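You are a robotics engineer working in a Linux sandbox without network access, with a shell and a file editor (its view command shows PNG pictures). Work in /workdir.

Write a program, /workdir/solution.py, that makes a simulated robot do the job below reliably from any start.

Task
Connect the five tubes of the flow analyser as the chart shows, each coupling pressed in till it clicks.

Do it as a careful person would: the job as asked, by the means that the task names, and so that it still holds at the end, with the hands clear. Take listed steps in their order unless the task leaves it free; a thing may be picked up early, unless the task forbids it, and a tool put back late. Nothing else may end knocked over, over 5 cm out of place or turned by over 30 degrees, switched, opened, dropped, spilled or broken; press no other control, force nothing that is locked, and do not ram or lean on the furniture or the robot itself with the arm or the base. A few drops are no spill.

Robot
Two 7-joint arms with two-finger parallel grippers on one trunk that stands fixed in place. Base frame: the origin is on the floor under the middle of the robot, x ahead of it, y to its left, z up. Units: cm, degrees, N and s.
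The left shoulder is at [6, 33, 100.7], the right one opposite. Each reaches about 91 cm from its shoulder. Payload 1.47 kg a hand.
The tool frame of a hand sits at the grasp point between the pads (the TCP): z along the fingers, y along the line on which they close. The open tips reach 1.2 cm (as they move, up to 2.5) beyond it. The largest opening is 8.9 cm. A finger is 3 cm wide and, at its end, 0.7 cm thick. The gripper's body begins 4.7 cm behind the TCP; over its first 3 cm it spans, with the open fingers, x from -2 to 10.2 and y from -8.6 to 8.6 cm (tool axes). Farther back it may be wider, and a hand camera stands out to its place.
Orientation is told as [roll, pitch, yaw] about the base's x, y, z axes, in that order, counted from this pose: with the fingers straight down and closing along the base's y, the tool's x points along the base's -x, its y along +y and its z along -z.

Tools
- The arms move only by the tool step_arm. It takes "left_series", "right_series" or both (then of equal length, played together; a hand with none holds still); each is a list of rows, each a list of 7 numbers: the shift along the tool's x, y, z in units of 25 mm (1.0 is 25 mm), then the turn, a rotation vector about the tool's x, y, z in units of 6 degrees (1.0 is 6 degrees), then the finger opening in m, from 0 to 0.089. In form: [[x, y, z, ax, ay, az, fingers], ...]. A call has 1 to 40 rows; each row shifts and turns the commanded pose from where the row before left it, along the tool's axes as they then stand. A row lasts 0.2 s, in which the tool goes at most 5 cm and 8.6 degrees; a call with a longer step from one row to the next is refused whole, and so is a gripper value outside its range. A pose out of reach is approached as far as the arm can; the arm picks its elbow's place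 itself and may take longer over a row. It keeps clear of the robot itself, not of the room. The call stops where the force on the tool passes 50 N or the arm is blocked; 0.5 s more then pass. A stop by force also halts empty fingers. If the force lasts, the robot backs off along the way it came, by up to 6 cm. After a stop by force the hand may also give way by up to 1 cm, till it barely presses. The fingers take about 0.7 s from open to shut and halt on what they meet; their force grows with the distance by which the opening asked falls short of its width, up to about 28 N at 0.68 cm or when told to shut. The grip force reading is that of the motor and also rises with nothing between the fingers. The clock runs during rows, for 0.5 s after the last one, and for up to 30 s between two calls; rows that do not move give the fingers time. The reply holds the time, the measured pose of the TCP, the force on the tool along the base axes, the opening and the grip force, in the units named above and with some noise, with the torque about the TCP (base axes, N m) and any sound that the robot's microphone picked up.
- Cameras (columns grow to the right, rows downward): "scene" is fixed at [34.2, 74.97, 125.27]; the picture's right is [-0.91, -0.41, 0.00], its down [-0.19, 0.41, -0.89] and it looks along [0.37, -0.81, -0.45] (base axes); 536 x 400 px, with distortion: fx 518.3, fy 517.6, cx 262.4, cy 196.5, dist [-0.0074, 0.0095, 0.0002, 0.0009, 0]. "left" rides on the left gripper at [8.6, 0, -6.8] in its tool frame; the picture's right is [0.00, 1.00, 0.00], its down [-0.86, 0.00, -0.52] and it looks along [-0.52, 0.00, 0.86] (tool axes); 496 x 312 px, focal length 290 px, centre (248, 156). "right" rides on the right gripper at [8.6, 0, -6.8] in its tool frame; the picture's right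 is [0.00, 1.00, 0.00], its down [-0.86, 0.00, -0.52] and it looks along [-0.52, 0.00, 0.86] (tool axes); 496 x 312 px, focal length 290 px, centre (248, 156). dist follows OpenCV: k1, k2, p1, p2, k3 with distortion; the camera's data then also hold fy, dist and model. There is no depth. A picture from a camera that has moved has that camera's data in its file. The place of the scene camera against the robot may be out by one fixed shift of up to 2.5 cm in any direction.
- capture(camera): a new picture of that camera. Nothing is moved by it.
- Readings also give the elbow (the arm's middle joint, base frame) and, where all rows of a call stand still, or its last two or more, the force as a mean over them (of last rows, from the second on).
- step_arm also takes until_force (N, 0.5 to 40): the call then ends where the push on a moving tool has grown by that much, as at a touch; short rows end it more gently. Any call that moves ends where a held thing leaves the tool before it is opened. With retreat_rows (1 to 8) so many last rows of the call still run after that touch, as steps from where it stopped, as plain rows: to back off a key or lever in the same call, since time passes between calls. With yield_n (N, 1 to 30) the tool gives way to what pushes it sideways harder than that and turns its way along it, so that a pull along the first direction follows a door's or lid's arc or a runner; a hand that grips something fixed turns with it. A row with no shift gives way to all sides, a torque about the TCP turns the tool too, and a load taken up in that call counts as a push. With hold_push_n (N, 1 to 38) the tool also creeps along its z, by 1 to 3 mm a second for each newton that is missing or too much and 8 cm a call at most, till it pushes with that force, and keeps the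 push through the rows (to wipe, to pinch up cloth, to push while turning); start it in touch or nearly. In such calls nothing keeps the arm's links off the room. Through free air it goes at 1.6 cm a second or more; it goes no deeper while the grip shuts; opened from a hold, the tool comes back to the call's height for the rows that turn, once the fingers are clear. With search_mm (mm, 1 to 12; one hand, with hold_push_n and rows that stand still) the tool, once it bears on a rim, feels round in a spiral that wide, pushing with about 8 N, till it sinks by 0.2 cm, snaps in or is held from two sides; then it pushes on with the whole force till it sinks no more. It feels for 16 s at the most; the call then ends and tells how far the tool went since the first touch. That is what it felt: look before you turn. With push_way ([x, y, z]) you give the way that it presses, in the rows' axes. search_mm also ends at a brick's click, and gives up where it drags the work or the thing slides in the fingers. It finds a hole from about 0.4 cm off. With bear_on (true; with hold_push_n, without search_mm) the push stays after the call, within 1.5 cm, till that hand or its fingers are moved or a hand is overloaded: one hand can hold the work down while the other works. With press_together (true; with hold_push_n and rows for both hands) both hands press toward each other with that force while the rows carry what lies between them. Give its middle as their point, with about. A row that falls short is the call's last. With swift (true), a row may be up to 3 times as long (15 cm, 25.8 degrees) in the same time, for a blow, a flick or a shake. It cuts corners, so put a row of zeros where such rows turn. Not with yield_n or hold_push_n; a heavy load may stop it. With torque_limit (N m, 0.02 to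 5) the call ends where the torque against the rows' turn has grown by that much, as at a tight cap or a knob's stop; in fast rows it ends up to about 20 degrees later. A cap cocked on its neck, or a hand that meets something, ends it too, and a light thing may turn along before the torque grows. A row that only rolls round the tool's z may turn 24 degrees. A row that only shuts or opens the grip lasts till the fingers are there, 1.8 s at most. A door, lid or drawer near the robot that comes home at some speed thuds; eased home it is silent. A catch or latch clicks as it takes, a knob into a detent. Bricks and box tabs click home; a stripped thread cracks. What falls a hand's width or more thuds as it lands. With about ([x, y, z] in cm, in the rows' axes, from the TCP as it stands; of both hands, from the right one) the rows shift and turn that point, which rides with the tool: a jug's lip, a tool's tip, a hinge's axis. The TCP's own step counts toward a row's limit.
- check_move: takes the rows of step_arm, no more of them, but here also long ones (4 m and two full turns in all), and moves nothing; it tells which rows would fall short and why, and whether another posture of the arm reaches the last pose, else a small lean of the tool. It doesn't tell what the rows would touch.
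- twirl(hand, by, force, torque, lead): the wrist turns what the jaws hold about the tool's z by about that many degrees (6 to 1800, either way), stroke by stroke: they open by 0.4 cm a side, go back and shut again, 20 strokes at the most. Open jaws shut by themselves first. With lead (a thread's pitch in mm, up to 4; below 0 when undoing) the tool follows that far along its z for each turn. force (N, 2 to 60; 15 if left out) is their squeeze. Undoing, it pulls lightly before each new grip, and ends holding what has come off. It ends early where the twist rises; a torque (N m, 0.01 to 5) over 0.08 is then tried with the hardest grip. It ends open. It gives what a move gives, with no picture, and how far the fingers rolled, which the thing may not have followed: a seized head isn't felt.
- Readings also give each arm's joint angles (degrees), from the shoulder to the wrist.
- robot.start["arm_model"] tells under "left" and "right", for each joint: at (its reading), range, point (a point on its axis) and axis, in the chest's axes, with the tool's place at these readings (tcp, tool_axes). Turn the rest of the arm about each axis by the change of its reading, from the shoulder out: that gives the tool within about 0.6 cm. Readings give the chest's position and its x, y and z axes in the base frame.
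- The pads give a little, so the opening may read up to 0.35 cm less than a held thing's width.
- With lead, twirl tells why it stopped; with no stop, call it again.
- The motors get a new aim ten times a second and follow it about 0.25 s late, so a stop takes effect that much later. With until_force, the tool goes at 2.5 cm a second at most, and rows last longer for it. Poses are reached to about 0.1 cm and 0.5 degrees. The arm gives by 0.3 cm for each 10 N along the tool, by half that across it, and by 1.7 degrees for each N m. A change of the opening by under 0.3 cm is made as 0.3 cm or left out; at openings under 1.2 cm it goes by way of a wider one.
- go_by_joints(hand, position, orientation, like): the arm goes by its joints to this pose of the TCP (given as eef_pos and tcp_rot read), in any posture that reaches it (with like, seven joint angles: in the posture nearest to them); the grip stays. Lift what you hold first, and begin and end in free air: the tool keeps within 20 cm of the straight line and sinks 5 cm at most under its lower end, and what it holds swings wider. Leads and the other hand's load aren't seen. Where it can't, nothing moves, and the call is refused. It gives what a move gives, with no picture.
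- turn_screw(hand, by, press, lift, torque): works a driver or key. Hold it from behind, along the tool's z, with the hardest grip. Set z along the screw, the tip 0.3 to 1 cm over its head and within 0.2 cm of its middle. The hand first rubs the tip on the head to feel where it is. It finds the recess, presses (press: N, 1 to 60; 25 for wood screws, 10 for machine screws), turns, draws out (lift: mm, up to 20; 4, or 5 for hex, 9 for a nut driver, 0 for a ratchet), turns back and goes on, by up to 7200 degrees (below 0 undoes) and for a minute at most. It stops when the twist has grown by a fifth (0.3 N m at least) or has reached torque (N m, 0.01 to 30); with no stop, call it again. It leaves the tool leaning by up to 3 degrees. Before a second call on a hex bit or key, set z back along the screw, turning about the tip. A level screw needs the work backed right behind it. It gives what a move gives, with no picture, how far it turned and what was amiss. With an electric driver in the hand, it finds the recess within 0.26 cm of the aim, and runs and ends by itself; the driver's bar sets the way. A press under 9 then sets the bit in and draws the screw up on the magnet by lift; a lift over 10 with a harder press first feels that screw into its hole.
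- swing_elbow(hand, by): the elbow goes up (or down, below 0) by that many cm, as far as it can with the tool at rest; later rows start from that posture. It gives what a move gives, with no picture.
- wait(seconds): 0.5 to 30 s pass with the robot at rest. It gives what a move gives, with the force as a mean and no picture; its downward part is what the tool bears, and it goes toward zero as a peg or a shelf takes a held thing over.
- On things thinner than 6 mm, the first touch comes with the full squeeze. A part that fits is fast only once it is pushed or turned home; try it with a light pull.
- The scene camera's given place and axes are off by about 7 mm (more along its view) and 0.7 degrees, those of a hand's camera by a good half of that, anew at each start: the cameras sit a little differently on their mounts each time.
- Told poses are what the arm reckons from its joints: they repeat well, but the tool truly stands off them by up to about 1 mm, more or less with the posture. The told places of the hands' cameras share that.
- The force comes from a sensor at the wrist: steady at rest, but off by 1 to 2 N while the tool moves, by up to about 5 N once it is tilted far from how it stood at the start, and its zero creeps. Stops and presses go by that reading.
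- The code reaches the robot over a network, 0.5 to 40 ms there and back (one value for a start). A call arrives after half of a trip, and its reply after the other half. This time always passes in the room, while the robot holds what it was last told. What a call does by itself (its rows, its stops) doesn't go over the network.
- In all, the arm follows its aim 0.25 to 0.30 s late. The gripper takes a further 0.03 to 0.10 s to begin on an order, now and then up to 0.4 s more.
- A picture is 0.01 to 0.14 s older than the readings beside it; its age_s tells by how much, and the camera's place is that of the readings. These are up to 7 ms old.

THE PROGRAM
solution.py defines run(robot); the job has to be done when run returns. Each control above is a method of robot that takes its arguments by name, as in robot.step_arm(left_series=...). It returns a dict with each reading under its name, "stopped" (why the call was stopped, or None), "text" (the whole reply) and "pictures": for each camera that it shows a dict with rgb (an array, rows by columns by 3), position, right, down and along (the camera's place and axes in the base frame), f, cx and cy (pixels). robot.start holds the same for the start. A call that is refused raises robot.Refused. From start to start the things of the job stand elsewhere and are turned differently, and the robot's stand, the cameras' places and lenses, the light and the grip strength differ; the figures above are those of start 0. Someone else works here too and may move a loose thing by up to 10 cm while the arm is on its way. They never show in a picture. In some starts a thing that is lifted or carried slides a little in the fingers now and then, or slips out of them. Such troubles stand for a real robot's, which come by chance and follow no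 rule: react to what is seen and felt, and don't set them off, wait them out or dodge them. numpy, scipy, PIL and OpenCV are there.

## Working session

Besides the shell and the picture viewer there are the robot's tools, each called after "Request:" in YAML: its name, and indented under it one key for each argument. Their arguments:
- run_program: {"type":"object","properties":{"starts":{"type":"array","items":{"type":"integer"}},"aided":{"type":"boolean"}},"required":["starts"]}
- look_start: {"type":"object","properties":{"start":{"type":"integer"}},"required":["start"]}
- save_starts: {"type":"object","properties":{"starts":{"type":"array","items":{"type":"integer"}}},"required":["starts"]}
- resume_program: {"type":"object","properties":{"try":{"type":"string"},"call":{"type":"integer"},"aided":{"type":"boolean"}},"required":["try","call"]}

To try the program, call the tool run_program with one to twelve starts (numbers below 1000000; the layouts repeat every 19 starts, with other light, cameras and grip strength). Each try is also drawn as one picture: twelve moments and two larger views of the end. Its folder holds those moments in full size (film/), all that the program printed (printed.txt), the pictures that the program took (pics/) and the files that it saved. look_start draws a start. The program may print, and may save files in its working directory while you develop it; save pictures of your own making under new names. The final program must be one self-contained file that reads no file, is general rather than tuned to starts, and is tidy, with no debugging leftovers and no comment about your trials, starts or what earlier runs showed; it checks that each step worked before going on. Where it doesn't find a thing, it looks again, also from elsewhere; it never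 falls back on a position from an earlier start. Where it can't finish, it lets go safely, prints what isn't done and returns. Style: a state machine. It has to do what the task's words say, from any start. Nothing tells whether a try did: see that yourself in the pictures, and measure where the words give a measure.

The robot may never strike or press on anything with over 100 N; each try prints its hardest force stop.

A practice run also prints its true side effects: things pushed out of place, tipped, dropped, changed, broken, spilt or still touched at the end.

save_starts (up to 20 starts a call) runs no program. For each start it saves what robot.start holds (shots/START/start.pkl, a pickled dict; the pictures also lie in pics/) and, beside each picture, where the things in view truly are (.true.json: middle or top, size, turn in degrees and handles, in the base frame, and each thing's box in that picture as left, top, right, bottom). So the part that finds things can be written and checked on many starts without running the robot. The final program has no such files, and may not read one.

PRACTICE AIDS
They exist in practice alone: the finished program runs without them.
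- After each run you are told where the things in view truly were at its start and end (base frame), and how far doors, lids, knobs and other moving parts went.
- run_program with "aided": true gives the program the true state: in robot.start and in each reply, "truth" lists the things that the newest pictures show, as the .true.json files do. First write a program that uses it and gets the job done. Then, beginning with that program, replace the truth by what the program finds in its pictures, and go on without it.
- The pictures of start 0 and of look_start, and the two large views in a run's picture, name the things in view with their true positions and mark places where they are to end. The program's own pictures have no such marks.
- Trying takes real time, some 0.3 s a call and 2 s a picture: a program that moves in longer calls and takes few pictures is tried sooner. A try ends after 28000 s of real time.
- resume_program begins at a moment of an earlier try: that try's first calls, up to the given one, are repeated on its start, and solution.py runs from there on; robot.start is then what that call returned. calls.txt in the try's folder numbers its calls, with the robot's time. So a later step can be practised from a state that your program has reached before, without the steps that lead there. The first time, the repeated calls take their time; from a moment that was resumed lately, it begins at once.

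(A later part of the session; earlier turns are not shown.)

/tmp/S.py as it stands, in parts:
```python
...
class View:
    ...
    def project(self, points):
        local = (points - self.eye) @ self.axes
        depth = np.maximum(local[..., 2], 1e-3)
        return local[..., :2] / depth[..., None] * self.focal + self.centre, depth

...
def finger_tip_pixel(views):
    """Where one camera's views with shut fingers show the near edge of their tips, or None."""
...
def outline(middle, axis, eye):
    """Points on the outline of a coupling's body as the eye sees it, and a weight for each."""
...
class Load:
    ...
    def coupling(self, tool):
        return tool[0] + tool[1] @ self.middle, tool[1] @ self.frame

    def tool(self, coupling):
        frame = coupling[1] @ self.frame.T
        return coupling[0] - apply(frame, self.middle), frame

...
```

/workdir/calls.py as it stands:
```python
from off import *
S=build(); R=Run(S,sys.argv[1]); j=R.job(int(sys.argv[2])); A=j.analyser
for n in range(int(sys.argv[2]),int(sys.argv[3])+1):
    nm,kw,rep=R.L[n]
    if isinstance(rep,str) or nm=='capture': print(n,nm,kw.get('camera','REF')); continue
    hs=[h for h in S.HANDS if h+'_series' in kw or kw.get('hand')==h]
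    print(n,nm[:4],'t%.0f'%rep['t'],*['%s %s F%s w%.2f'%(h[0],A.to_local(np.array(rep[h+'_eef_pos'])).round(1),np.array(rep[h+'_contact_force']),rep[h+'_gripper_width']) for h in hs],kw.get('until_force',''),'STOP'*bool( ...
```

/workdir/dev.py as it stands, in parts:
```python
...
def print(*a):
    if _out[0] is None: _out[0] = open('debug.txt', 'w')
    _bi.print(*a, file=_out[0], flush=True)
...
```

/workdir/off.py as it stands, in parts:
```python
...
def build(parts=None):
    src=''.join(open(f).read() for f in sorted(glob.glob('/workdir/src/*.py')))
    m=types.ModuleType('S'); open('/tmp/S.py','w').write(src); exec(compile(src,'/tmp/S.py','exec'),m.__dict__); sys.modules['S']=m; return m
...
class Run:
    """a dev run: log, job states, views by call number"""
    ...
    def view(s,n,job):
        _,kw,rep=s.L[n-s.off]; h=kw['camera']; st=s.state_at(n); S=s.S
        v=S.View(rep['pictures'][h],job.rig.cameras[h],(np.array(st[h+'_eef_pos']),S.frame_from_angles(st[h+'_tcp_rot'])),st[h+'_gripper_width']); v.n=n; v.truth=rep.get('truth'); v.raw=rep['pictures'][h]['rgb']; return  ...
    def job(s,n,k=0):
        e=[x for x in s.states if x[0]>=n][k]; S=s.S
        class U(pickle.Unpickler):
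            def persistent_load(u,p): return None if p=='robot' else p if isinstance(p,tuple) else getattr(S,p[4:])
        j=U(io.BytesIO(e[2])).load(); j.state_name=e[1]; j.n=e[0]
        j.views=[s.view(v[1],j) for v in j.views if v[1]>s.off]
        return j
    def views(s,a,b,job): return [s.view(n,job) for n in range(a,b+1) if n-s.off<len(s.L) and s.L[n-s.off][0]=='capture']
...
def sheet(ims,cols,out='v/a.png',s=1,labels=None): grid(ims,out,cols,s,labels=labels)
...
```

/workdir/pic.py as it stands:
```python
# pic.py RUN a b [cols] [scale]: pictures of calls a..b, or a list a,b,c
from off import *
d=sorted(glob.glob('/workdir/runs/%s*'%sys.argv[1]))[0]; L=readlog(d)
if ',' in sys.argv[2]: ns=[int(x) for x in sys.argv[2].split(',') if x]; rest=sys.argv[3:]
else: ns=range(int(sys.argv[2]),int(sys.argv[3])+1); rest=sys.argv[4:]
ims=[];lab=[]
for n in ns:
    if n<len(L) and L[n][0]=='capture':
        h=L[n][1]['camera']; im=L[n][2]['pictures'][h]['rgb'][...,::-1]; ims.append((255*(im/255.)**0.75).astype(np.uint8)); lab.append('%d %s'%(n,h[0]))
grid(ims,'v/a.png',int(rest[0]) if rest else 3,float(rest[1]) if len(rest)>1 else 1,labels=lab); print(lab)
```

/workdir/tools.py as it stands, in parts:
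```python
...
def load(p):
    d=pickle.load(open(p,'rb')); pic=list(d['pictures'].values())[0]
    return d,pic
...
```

```bash
cd /workdir && python3 calls.py 025_start93 140 163 | cut -c1-200; python3 pic.py 025_start93 141 182 3 0.8
```

```text
140 capture right
141 step t271 l [-2.4  1.9 19.4] F[-1.2  1.8 -0.2] w4.21   
142 go_b t272 l [-3.3  2.2 19.8] F[-0.3  0.6  0.2] w4.21   
143 go_b t274 l [-11.1  -2.   26.8] F[-0.8  1.1  0. ] w4.21   
144 step t274 l [-11.   -2.   26.8] F[-0.3  1.  -0.1] w4.21   
145 capture left
146 step t277 l [-7.5 -5.2 20.3] F[-0.8  0.8  0.1] w4.21   
147 capture left
148 step t280 l [-5.4 -7.3 16.3] F[-0.5  1.1  0.3] w4.21 5  
149 step t281 l [-5.4 -7.3 16.3] F[-0.4  1.1  0.5] w1.49   
150 step t298 l [ -0.3 -12.8   8.7] F[-1.   1.1 -0.1] w1.49 r [  8.7 -30.2  13.8] F[-0.1 -0.4 -0.4] w1.49 9.0  
151 capture left
152 step t300 l [ -0.3 -12.7   5.5] F[-1.   1.  -0.1] w1.49 5  
153 step t302 l [ -0.3 -12.7   4.7] F[-1.3  1.5  0.3] w1.49 3 STOP 
154 step t307 l [ -0.4 -12.8   3.8] F[-1.3  1.7  1. ] w1.49  STOP 
155 step t309 l [ -0.4 -12.9   6.7] F[-0.8  1.  -0.2] w1.49 20  
156 capture left
157 step t311 l [ -0.7 -11.3   5.5] F[-0.9  0.8  0.1] w1.49 5  
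158 step t313 l [ -0.8 -11.3   4.5] F[-0.9  0.7  0.2] w1.49 3 STOP 
159 step t318 l [ -1.2 -13.2   4.5] F[-1.1  1.3  0. ] w1.49 5  
160 step t319 l [ -0.4 -12.5   5.5] F[-0.8  1.3  0.1] w1.49 5  
161 step t321 l [ -0.4 -12.4   4.5] F[-0.5  0.7  0.4] w1.49 3 STOP 
162 step t335 l [ -0.2 -13.2   3.9] F[-1.4  1.5  1.2] w1.49  STOP 
163 step t338 l [ -0.1 -13.3   6.8] F[-0.8  0.9  0. ] w1.49 20  
['145 l', '147 l', '151 l', '156 l', '164 l', '172 l', '180 l']
```

View /workdir/v/a.png

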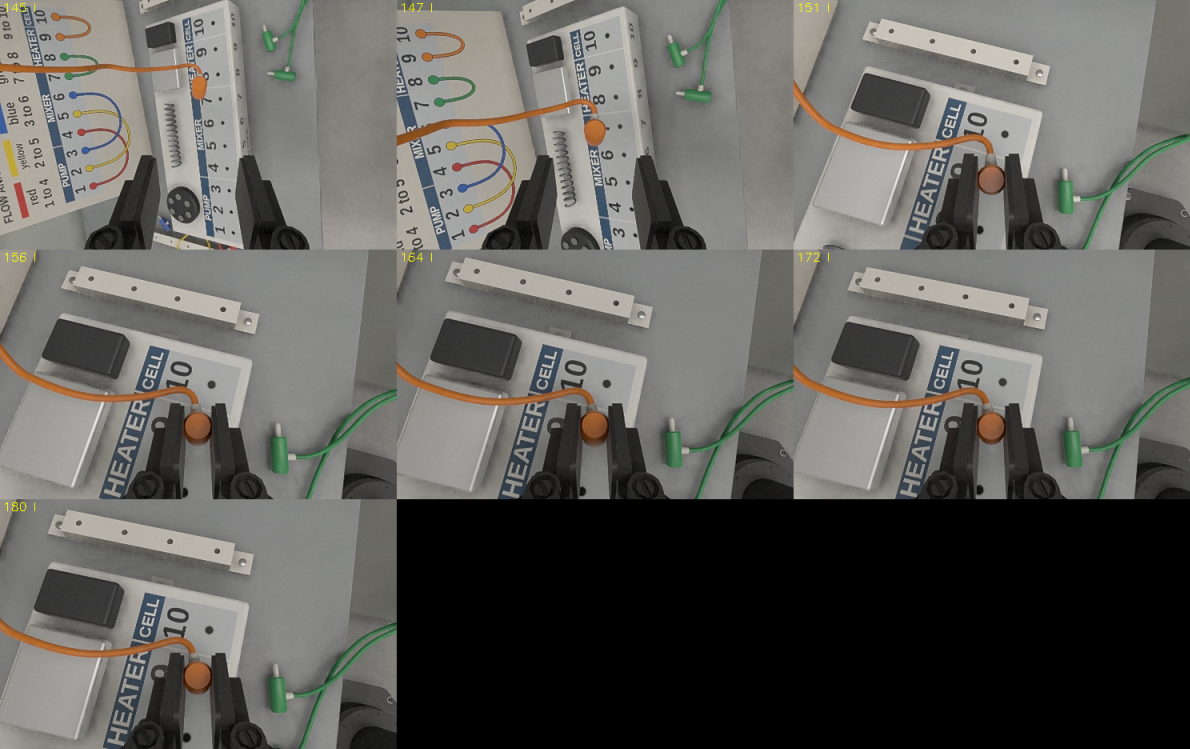

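```bash
cd /workdir && cat t_press.py; python3 - <<'E'
from off import *
S=build(); R=Run(S,'025_start93')
for n in (154,162): print(R.L[n-R.off][2]['text'][:1500]); print(R.L[n-R.off][1]); print()
E
python3 t_press.py 24; python3 t_press.py 25
```

```text
from off import *
S=build()
for d in sorted(glob.glob('runs/0%s*'%sys.argv[1])):
    if not os.path.exists(d+'/log.pkl'): continue
    L=readlog(d); st=L[0][2]
    for n,(name,kw,rep) in enumerate(L):
        if isinstance(rep,str) or name=='start': continue
        if name=='step_arm' and 'hold_push_n' in kw:
            h='left' if 'left_series' in kw else 'right'
            f0,f1=S.frame_from_angles(st[h+'_tcp_rot']),S.frame_from_angles(rep[h+'_tcp_rot'])
            sl=np.degrees(np.arcsin(f0[2,0]))
            print(d[5:],n,h[0],'slant %4.0f'%sl,'turn',np.degrees(S.turn_between(f0,f1)@f0).round(0),'move',(np.array(rep[h+'_eef_pos'])-st[h+'_eef_pos']).round(2),'F',rep.get(h+'_mean force',[0,0,0])[2],'grip',rep[h+'_grasp_force'],'dt %.1f'%(rep['t']-st['t']),rep.get('heard') and 'SNAP', 'search' if 'search_mm' in kw else 'plain',str(rep['stopped']).split(':')[-1][:25])
        if 'left_eef_pos' in rep: st=rep
t: 306.6
left_eef_pos: [61.96, -12.39, 81.78]
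left_tcp_rot: [-0.8, 45.5, 104.3]
left_contact_force: [-1.3, 1.7, 1.0]
left_mean force: [-3.66, 2.89, 15.93]
left_torque: [-0.19, -0.07, 0.06]
left_gripper_width: 1.49
left_grasp_force: 27.9
left_joint angles: [16.7, 46.7, 24.9, 91.6, 51.4, 16.7, -92.8]
left_elbow: [28.93, 23.79, 117.3]
right_eef_pos: [71.04, -29.8, 91.78]
right_tcp_rot: [-25.2, -9.1, 102.8]
right_contact_force: [0.0, -0.5, -0.7]
right_mean force: [-0.14, -0.46, -0.44]
right_torque: [0.11, -0.03, 0.03]
right_gripper_width: 1.49
right_grasp_force: 28.0
right_joint angles: [19.6, 25.4, -22.5, 101.2, 39.1, 37.5, 52.4]
right_elbow: [22.71, -29.2, 125.09]
left joints allow a turn about the tool's z of: [160.0, -280.0]
the left tool went since the first touch: [-0.04, -0.12, -0.69]
chest position: [0.0, 0.01, 100.71]
chest axes: [[1.0, 0.0, 0.0], [0.0, 1.0, 0.0], [0.0, 0.0, 1.0]]
stopped in row 6 (left hand): it sank and bears again, or is held from two sides; the commanded pose is now the measured one
{'left_series': [[0, 0, 0, 0, 0, 0, 0.0], [0, 0, 0, 0, 0, 0, 0.0], [0, 0, 0, 0, 0, 0, 0.0], [0, 0, 0, 0, 0, 0, 0.0], [0, 0, 0, 0, 0, 0, 0.0], [0, 0, 0, 0, 0, 0, 0.0]], 'hold_push_n': 37, 'push_way': [-0.6819983600624987, -0.0038293415296528077, 0.7313436764035852], 'search_mm': 6, 'about': [-0.30356995865125985, 0.0, 2.2765213237605533]}

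t: 335.3
left_eef_pos: [62.21, -12.77, 81.9]
left_tcp_rot: [1.2, 41.8, 104.3]
left_contact_force: [-1.4, 1.5, 1.2]
left_mean force: [-1.65, 1.49, 10.88]
left_torque: [-0.2, -0.1, 0.04]
left_gripper_width: 1.49
left_grasp_force: 28.3
left_joint angles: [19.4, 47.0, 20.8, 88.5, 42.2, 21.9, -82.5]
left_elbow: [28.81, 23.01, 117.09]
right_eef_pos: [71.04, -29.8, 91.78]
right_tcp_rot: [-25.2, -9.1, 102.8]
right_contact_force: [-0.1, -0.5, -0.8]
right_mean force: [0.02, -0.5, -0.84]
right_torque: [0.12, -0.05, 0.04]
right_gripper_width: 1.49
right_grasp_force: 28.2
right_joint angles: [19.5, 25.4, -22.5, 101.2, 39.1, 37.5, 52.4]
right_elbow: [22.71, -29.2, 125.09]
left joints allow a turn about the tool's z of: [150.0, -270.0]
the left tool went since the first touch: [0.25, -0.78, -0.58]
chest position: [0.0, -0.0, 100.71]
chest axes: [[1.0, 0.0, 0.0], [0.0, 1.0, 0.0], [0.0, 0.0, 1.0]]
stopped in row 6 (left hand): it sank and bears again, or is held from two sides; the commanded pose is now the measured one
{'left_series': [[0, 0, 0, 0, 0, 0, 0.0], [0, 0, 0, 0, 0, 0, 0.0], [0, 0, 0, 0, 0, 0, 0.0], [0, 0, 0, 0, 0, 0, 0.0], [0, 0, 0, 0, 0, 0, 0.0], [0, 0, 0, 0, 0, 0, 0.0]], 'hold_push_n': 37, 'push_way': [-0.6832737736807992, 0.0012743729330950138, 0.730161164520291], 'search_mm': 7, 'about': [-0.027521667107252734, 0.0, 2.424522136166138]}

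024_start65 137 r slant   43 turn [-1.  0.  2.] move [-0.08 -0.11 -1.19] F 12.11 grip 28.5 dt 3.5 SNAP search  it sank and bears again,
024_start65 148 l slant   41 turn [-0.  2. -0.] move [-0.1  -0.13 -1.33] F 11.4 grip 27.8 dt 4.7 SNAP search  it sank and bears again,
024_start65 234 r slant   20 turn [-0.  1.  0.] move [ 0.01 -0.07 -1.23] F 13.15 grip 28.0 dt 4.1 SNAP search  it sank and bears again,
024_start65 243 l slant   43 turn [-0.  2. -0.] move [-0.18 -0.21 -1.06] F 9.66 grip 27.6 dt 6.8 SNAP search  it sank and bears again,
024_start65 325 l slant   38 turn [-1.  0.  0.] move [ 0.04 -0.01 -1.01] F 11.7 grip 28.1 dt 3.7 SNAP search  it sank and bears again,
024_start65 334 r slant    9 turn [ 1. -1.  0.] move [ 0.09 -0.07 -1.07] F 12.08 grip 28.1 dt 3.9 SNAP search  it sank and bears again,
024_start65 464 l slant   14 turn [-0.  1. -0.] move [ 0.02 -0.01 -1.07] F 12.86 grip 28.1 dt 3.5 SNAP search  it sank and bears again,
024_start65 473 r slant   20 turn [ 1.  1. -0.] move [-0.13 -0.06 -1.16] F 11.02 grip 28.2 dt 4.5 SNAP search  it sank and bears again,
024_start65 601 l slant   43 turn [-0.  1.  1.] move [-0.29 -0.23 -1.22] F 9.91 grip 27.9 dt 6.9 SNAP search  it sank and bears again,
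024_start65 610 r slant   14 turn [-1. -1. -0.] move [ 0.06  0.03 -1.  ] F 12.49 grip 27.8 dt 3.8 SNAP search  it sank and bears again,
024_start72 125 r slant   12 turn [ 0. -3. -0.] move [ 0.67 -0.01 -1.58] F 11.25 grip 27.8 dt 11.2 SNAP search  it sank and bears again,
024_start72 135 l slant   43 turn [-1.  2. -0.] move [-0.16  0.09 -1.23] F 11.85 grip 28.1 dt 4.1 SNAP search  it sank and bears again,
024_start72 245 l slant   43 turn [0. 2. 0.] move [-0.1   0.06 -1.15] F 11.81 grip 28.3 dt 3.9 SNAP search  it sank and bears again,
024_start72 254 r slant   43 turn [-0.  1.  0.] move [-0.06  0.05 -1.04] F 13.31 grip 27.4 dt 3.7 SNAP search  it sank and bears again,
024_start72 571 l slant   43 turn [-0.  2. -0.] move [-0.2   0.05 -1.16] F 13.33 grip 27.9 dt 3.6 SNAP search  it sank and bears again,
024_start72 580 r slant   37 turn [ 0.  2. -0.] move [-0.08 -0.1  -1.13] F 13.69 grip 27.7 dt 3.5 SNAP search  it sank and bears again,
024_start74 121 l slant   43 turn [2. 1. 1.] move [-0.12  0.05 -1.18] F 13.52 grip 27.8 dt 12.9 SNAP search  it sank and bears again,
024_start74 130 r slant   43 turn [-0.  1.  0.] move [ 0.03  0.   -1.  ] F 10.12 grip 27.4 dt 3.7 SNAP search  it sank and bears again,
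024_start74 300 l slant   23 turn [-0.  1.  1.] move [-0.03  0.31 -1.96] F 10.65 grip 27.7 dt 13.8 SNAP search  it sank and bears again,
024_start74 309 r slant   55 turn [0. 2. 0.] move [-0.14  0.05 -1.58] F 14.27 grip 27.9 dt 7.7 SNAP search  it sank and bears again,
024_start74 416 r slant   20 turn [ 0.  0. -0.] move [-0.02  0.19 -1.16] F 14.84 grip 27.9 dt 3.4 SNAP search  it sank and bears again,
024_start74 425 l slant   37 turn [0. 0. 0.] move [-0.01  0.17 -1.06] F 13.38 grip 28.3 dt 5.8 None search  it sank and bears again,
024_start74 433 l slant   38 turn [-1.  0. -0.] move [ 0.02  0.09 -0.91] F 12.22 grip 27.8 dt 4.8 SNAP search  it sank and bears again,
024_start74 537 l slant   20 turn [0. 0. 0.] move [ 0.03  0.04 -1.11] F 12.44 grip 28.2 dt 3.9 SNAP search  it sank and bears again,
024_start74 546 r slant    3 turn [ 1. -0. -0.] move [-0.05  0.13 -1.4 ] F 14.47 grip 27.7 dt 4.1 SNAP search  it sank and bears again,
025_start80 123 r slant   49 turn [-1.  1. -0.] move [-0.05  0.04 -1.14] F 13.33 grip 28.1 dt 3.7 SNAP search  it sank and bears again,
025_start80 132 l slant   25 turn [-0. -1. -0.] move [ 0.11 -0.07 -1.  ] F 11.87 grip 28.3 dt 4.0 SNAP search  it sank and bears again,
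025_start80 256 r slant   43 turn [ 0. -0.  0.] move [ 0.03  0.01 -1.05] F 12.41 grip 28.0 dt 3.8 SNAP search  it sank and bears again,
025_start80 266 l slant  -12 turn [-1.  3. -0.] move [ 0.41 -0.61 -0.54] F 9.42 grip 27.3 dt 17.2 None search None
025_start80 376 l slant   43 turn [ 0.  1. -0.] move [-0.15 -0.01 -1.09] F 12.08 grip 28.1 dt 4.0 SNAP search  it sank and bears again,
025_start80 386 r slant   23 turn [-1. -1. -0.] move [ 0.09  0.05 -0.8 ] F 11.63 grip 27.6 dt 3.6 None search  it sank and bears again,
025_start80 394 r slant   23 turn [-0.  0. -1.] move [-0.03  0.05 -1.12] F 12.66 grip 27.8 dt 3.9 SNAP search  it sank and bears again,
025_start80 477 l slant    3 turn [ 0. -1.  0.] move [ 0.13 -0.06 -1.84] F 13.69 grip 28.4 dt 4.4 SNAP search  it sank and bears again,
025_start80 486 r slant   43 turn [-0.  1.  0.] move [ 0.03  0.   -1.15] F 12.67 grip 27.7 dt 3.6 SNAP search  it sank and bears again,
025_start80 776 l slant   38 turn [-0.  2.  0.] move [-0.09  0.05 -1.16] F 11.85 grip 27.7 dt 3.5 SNAP search  it sank and bears again,
025_start80 789 r slant   31 turn [ 0. -0.  0.] move [-0.14  0.04 -1.12] F 4.79 grip 22.5 dt 1.9 None search  the held thing left the 
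025_start91 243 l slant   43 turn [-0.  1. -0.] move [-0.03  0.05 -1.1 ] F 12.81 grip 27.9 dt 3.5 SNAP search  it sank and bears again,
025_start91 252 r slant   43 turn [-0.  2. -0.] move [-0.08 -0.07 -1.12] F 12.86 grip 27.5 dt 3.7 SNAP search  it sank and bears again,
025_start91 356 l slant   20 turn [-2.  0. -1.] move [ 0.12  0.   -1.09] F 12.21 grip 27.5 dt 3.8 SNAP search  it sank and bears again,
025_start91 365 r slant  -15 turn [-0.  0. -0.] move [ 0.01  0.02 -1.14] F 12.82 grip 28.2 dt 3.9 SNAP search  it sank and bears again,
025_start91 483 l slant   44 turn [-1.  2.  1.] move [-0.1   0.11 -1.19] F 12.89 grip 27.7 dt 3.5 SNAP search  it sank and bears again,
025_start91 492 r slant    9 turn [-0.  1. -0.] move [-0.03 -0.13 -0.86] F 13.92 grip 27.5 dt 3.4 None search  it sank and bears again,
025_start91 500 r slant    9 turn [-0.  1. -0.] move [-0.1  -0.14 -0.85] F 11.22 grip 28.2 dt 3.6 None search  it sank and bears again,
025_start91 508 r slant    9 turn [-0.  1.  0.] move [-0.08 -0.08 -0.88] F 10.62 grip 28.3 dt 4.1 None search  it sank and bears again,
025_start91 516 r slant    9 turn [-1. -0. -0.] move [-0.04 -0.04 -0.82] F 11.04 grip 27.3 dt 3.0 None search  it sank and bears again,
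025_start91 524 r slant    9 turn [-0.  0. -1.] move [ 0.03 -0.03 -0.76] F 11.18 grip 27.9 dt 3.1 None search  it sank and bears again,
025_start91 598 l slant   37 turn [-0.  2. -1.] move [-0.12  0.07 -1.17] F 12.68 grip 27.9 dt 3.5 SNAP search  it sank and bears again,
025_start91 609 r slant   21 turn [1. 1. 0.] move [-0.09  0.06 -1.15] F 14.42 grip 27.3 dt 3.5 SNAP search  it sank and bears again,
025_start93 154 l slant   43 turn [0. 3. 1.] move [-0.07 -0.11 -0.89] F 15.93 grip 27.9 dt 4.6 None search  it sank and bears again,
025_start93 162 l slant   43 turn [-2. -1.  0.] move [ 0.25 -0.78 -0.59] F 10.88 grip 28.3 dt 14.2 None search  it sank and bears again,
025_start93 170 l slant   43 turn [-0.  1.  1.] move [-0.04 -0.31 -0.63] F 8.42 grip 28.0 dt 10.5 None search  it sank and bears again,
025_start93 178 l slant   44 turn [-0. -1. -0.] move [ 0.14 -0.56 -0.54] F 10.51 grip 28.5 dt 13.8 None search  it sank and bears again,
025_start93 186 l slant   44 turn [-1. -1. -1.] move [ 0.18 -0.49 -0.53] F 10.67 grip 28.0 dt 13.9 None search  it sank and bears again,
025_start93 337 r slant   43 turn [0. 2. 0.] move [-0.16  0.   -1.14] F 12.55 grip 27.8 dt 3.7 SNAP search  it sank and bears again,
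025_start93 350 l slant   43 turn [1. 1. 0.] move [-0.03  0.04 -1.12] F 12.7 grip 27.4 dt 3.5 SNAP search  it sank and bears again,
025_start93 577 r slant   14 turn [-0. -0. -0.] move [-0.01  0.25 -1.27] F 13.25 grip 27.9 dt 3.7 SNAP search  it sank and bears again,
025_start93 586 l slant   14 turn [0. 0. 0.] move [ 0.04 -0.03 -1.07] F 11.62 grip 27.9 dt 4.1 SNAP search  it sank and bears again,
025_start93 711 r slant    8 turn [ 1. -1. -1.] move [ 0.03  0.13 -1.55] F 15.94 grip 27.7 dt 4.8 SNAP search  it sank and bears again,
025_start93 721 l slant   14 turn [-1.  0. -0.] move [-0.19  0.09 -1.2 ] F 10.28 grip 28.0 dt 6.7 SNAP search  it sank and bears again,
```

```bash
cd /workdir && python3 calls.py 025_start91 484 501 | cut -c1-200; cat > t_zoom.py <<'E'
from off import *
S=build(); ims=[]; lab=[]
for a in sys.argv[1:]:
    name,ns=a.split(':'); R=Run(S,name)
    for n in map(int,ns.split(',')):
        j=R.job(n+1); 
        for e in R.states:
            if e[0]<n: last=e
        j=R.job(last[0],[x[1] for x in R.states if x[0]==last[0]].index(last[1])); v=R.view(n,j)
        im=cv2.resize(v.raw[120:300,138:358,::-1],None,fx=2,fy=2,interpolation=cv2.INTER_CUBIC)
        if j.load:
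            m,f=j.load.coupling(v.tool)
            for p,w in zip(*S.outline(m,f[:,2],v.eye)):
                if w>.5: cv2.circle(im,tuple(((v.project(p)[0]-[138,120]+.25)*2).astype(int)),1,(255,255,0),-1)
        ims.append(im); lab.append('%s %d'%(name[-2:],n))
sheet(ims,3,labels=lab)
E
python3 t_zoom.py 025_start91:489,494,502 025_start93:151,156,164 025_start80:263,268,783
```

```text
484 step t978 l [  0.1 -12.6   3. ] F[ 0.   0.1 -0.3] w2.26   
485 step t980 l [  0.1 -10.5   5.1] F[0.  0.2 0.1] w2.26 5  
486 step t985 l [ 0.6 -1.9 13.6] F[-0.1 -0.1 -0.3] w2.26 4  
487 go_b t988 l [-24.1  30.4  33.7] F[0.3 0.2 0.1] w2.26   
488 step t993 r [  0.1 -18.    8.5] F[ 0.  -1.2  0. ] w1.48   
489 capture right
490 step t995 r [ -0.  -18.1   5.3] F[ 0.2 -2.3  1.4] w1.48 5  
491 step t997 r [  0.  -18.    4.2] F[ 0.  -1.7  1.1] w1.48 3 STOP 
492 step t1000 r [  0.  -18.1   3.4] F[-0.7 -0.8  3.1] w1.48  STOP 
493 step t1003 r [  0.1 -18.1   6.3] F[ 0.3 -0.8  0.3] w1.48 20  
494 capture right
495 step t1004 r [ -0.2 -16.9   5.4] F[ 0.2 -0.8  0. ] w1.48 5  
496 step t1006 r [ -0.3 -17.1   4.3] F[-0.4 -1.7  1.6] w1.48 3 STOP 
497 step t1012 r [ -0.7 -18.9   4.4] F[ 0.  -0.4  0.4] w1.48 5  
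498 step t1013 r [  0.1 -18.1   5.3] F[ 0.3 -0.5  0.3] w1.48 5  
499 step t1015 r [  0.1 -18.    4.2] F[-0.1 -0.8  0.5] w1.48 3 STOP 
500 step t1018 r [  0.  -18.1   3.4] F[-1.6 -0.9  4.2] w1.48  STOP 
501 step t1021 r [  0.  -18.1   6.4] F[-0.2 -0.6  0.2] w1.48 20  Traceback (most recent call last):
  File "/workdir/t_zoom.py", line 6, in <module>
    j=R.job(n+1);
  File "/workdir/off.py", line 79, in job
    e=[x for x in s.states if x[0]>=n][k]; S=s.S
      ~~~~~~~~~~~~~~~~~~~~~~~~~~~~~~~~^^^
IndexError: list index out of range
```

View /workdir/v/a.png

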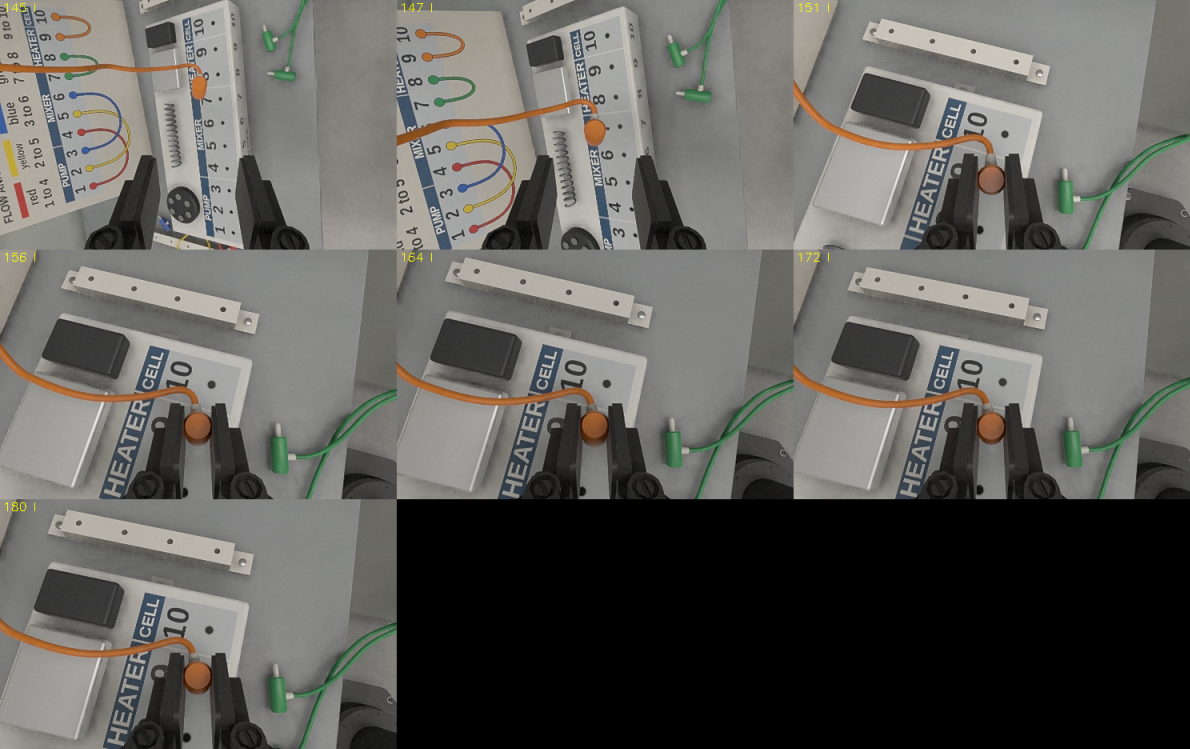

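```bash
cd /workdir && sed -i 's/^        j=R.job(n+1); $//' t_zoom.py && python3 t_zoom.py 025_start91:489,494,502 025_start93:151,156,164 025_start80:263,268,783 && echo ok
```

```text
ok
```

View /workdir/v/a.png

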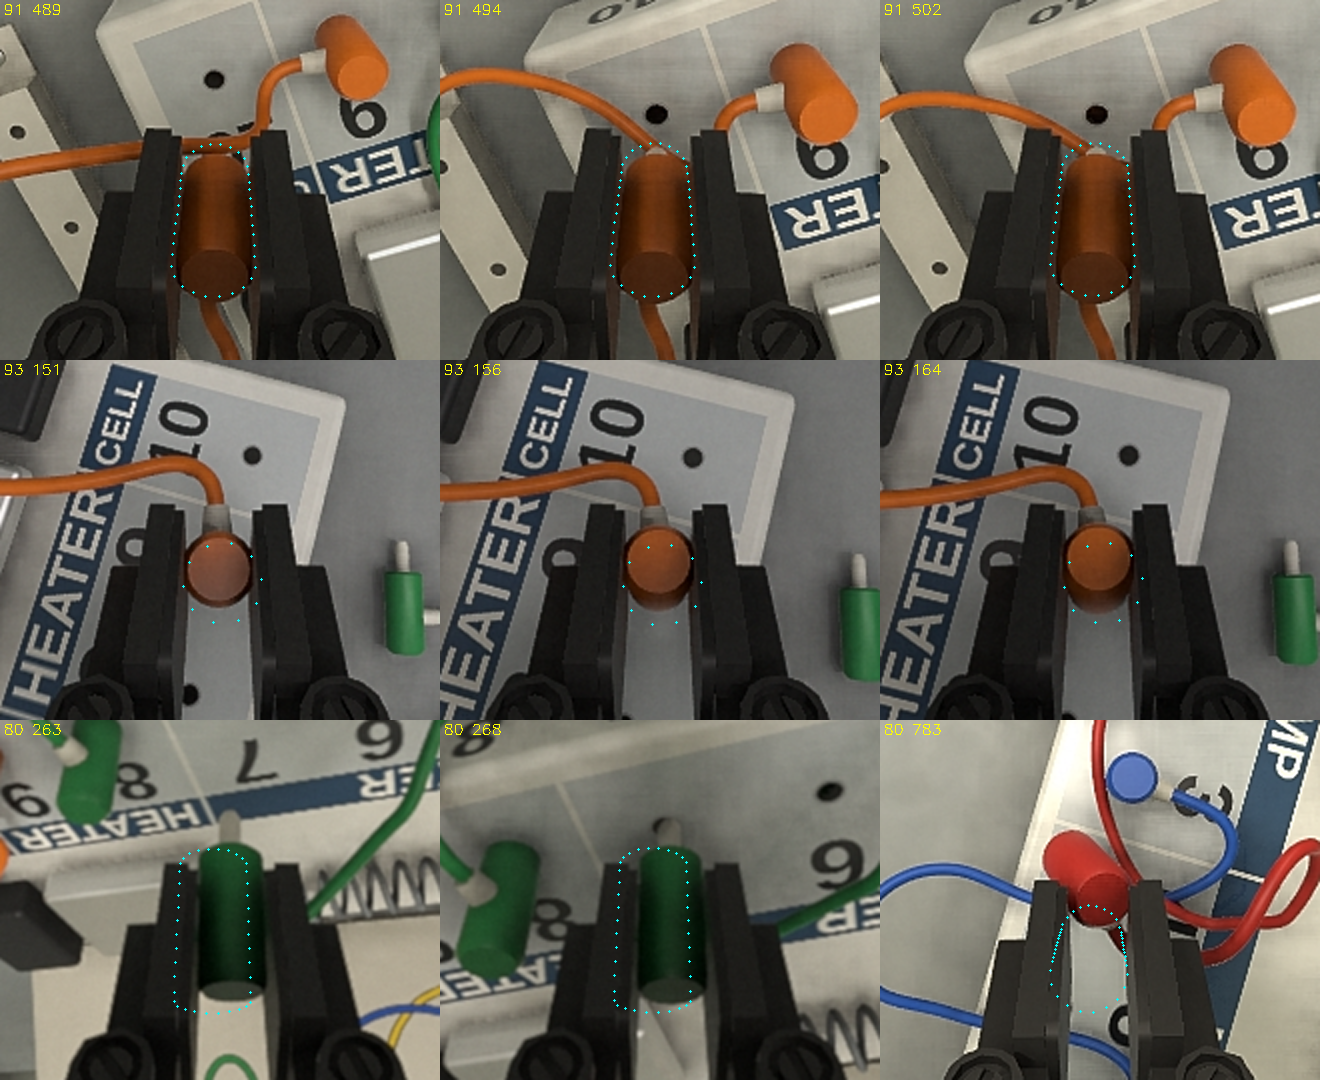

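```bash
cd /workdir && python3 - <<'E'
from off import *
S=build()
for name in ['025_start80','025_start91','025_start93','024_start65','024_start72','024_start74']:
    R=Run(S,name); j=R.job(44); V=R.views(1,43,j)
    for h in S.HANDS:
        g=[v for v in V if v.camera.hand==h and v.opening<0.2]; px=S.finger_tip_pixel(g); v=g[0]
        print(name,h,len(g),'mount',j.rig.cameras[h].mount[:3],np.degrees(j.rig.cameras[h].mount[3:]),'tip',px,'model',v.project(v.tool[0]+v.tool[1]@[1.5,0,S.FINGER_TIP-0.05])[0], 'centre',v.centre,'f %.0f'%v.focal)
E
python3 calls.py 025_start80 252 275 | cut -c1-170
```

```text
025_start80 left 10 mount [-0.04 -0.19 -0.36] [-0.   -0.07  0.02] tip [253.16 193.5 ] model [253.59 191.6 ] centre [247.5 155.5] f 290
025_start80 right 9 mount [ 0.14 -0.5  -0.72] [-0.14  0.05  0.41] tip [246.5 200.5] model [247.7  200.52] centre [247.5 155.5] f 290
025_start91 left 10 mount [-0.14  0.14  0.6 ] [ 0.14 -0.03  0.72] tip [255.5 191.5] model [254.37 191.34] centre [247.5 155.5] f 290
025_start91 right 9 mount [0.03 0.28 0.01] [ 0.01 -0.04 -0.43] tip [245.42 185.5 ] model [246.48 185.8 ] centre [247.5 155.5] f 290
025_start93 left 10 mount [-0.03 -0.13 -0.22] [-0.29 -0.03 -0.1 ] tip [246.5 192.5] model [245.03 192.25] centre [247.5 155.5] f 290
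025_start93 right 9 mount [-0.27 -0.26  0.78] [-0.02  0.13 -0.24] tip [252.  198.5] model [251.83 197.25] centre [247.5 155.5] f 290
024_start65 left 10 mount [0.41 0.01 0.57] [ 0.1   0.14 -0.31] tip [237.58 192.5 ] model [238.53 192.82] centre [247.5 155.5] f 290
024_start65 right 9 mount [ 0.12 -0.16 -0.19] [-0.17 -0.18 -0.49] tip [245.  194.5] model [245.14 194.03] centre [247.5 155.5] f 290
024_start72 left 10 mount [ 0.12 -0.03  0.67] [-0.15  0.24  0.36] tip [245.  196.5] model [244.49 196.21] centre [247.5 155.5] f 290
024_start72 right 9 mount [0.18 0.14 0.35] [-0.14 -0.24 -0.21] tip [241.83 188.5 ] model [242.31 188.74] centre [247.5 155.5] f 290
024_start74 left 10 mount [-0.28 -0.1   0.05] [ 0.1  -0.04  0.25] tip [255.08 197.5 ] model [254.05 197.41] centre [247.5 155.5] f 290
024_start74 right 9 mount [ 0.23 -0.08 -0.48] [ 0.21  0.16 -0.16] tip [238.58 192.5 ] model [238.33 192.09] centre [247.5 155.5] f 290
252 step t478 l [-6.8  7.8 12.8] F[-0.4  0.1 -0.1] w1.48 r [ -1.2 -10.5   8.6] F[-1.2  0.3  0.3] w1.48 9.0  
253 capture right
254 step t481 r [ -1.2 -10.6   5.4] F[-1.   0.1  0.3] w1.48 5  
255 step t482 r [ -1.1 -10.5   4.5] F[0.2 0.5 0.8] w1.48 3 STOP 
256 step t486 r [ -1.1 -10.5   3.5] F[-2.3 -0.4  3.1] w1.48  STOP snap
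257 step t487 r [ -1.  -10.6   3.4] F[-0.7 -0.3 -0.3] w2.29   
258 step t489 r [ -3.  -11.3   5.6] F[-1.2  0.3  0.4] w2.29 5  
259 step t495 r [-10.5 -14.4  14.5] F[-1.3 -0.1  0.1] w2.29 4  
260 go_b t497 r [-15.6  -5.3  26.3] F[-0.7  0.1  0. ] w2.29   
261 go_b t499 r [-23.7 -23.8  33.2] F[-0.6  0.1  0.2] w2.29   
262 step t508 l [-0.3 -5.9  8.7] F[-0.5  0.4 -0.4] w1.48   
263 capture left
264 step t509 l [-0.2 -5.6  6.2] F[-0.4  0.2  0. ] w1.48 5  
265 step t512 l [-0.2 -5.6  4.9] F[-0.3  0.2  0.1] w1.48 3 STOP 
266 step t529 l [ 0.2 -6.2  4.3] F[-5.   2.3  8.3] w1.48   
267 step t530 l [ 0.2 -6.1  4.8] F[-0.6 -0.2  0. ] w1.48 20  
268 capture left
269 step t533 l [-1.2 -4.9  6.4] F[-0.4  0.1 -0.2] w1.48 5  
270 step t534 l [-1.2 -4.9  6.4] F[-0.3  0.2 -0.2] w1.48 3  
271 step t535 l [-1.4 -5.3  6.4] F[-0.5  0.1 -0.4] w1.48 5  
272 step t536 l [-1.4 -5.3  6.4] F[-0.5  0.1 -0.4] w1.48 5  
273 step t538 l [-1.6 -5.2  8.2] F[-0.5  0.  -0.6] w1.48 20  
274 capture left
275 step t539 l [-1.2 -5.   6.5] F[-0.5  0.3 -0.3] w1.48 5  
```

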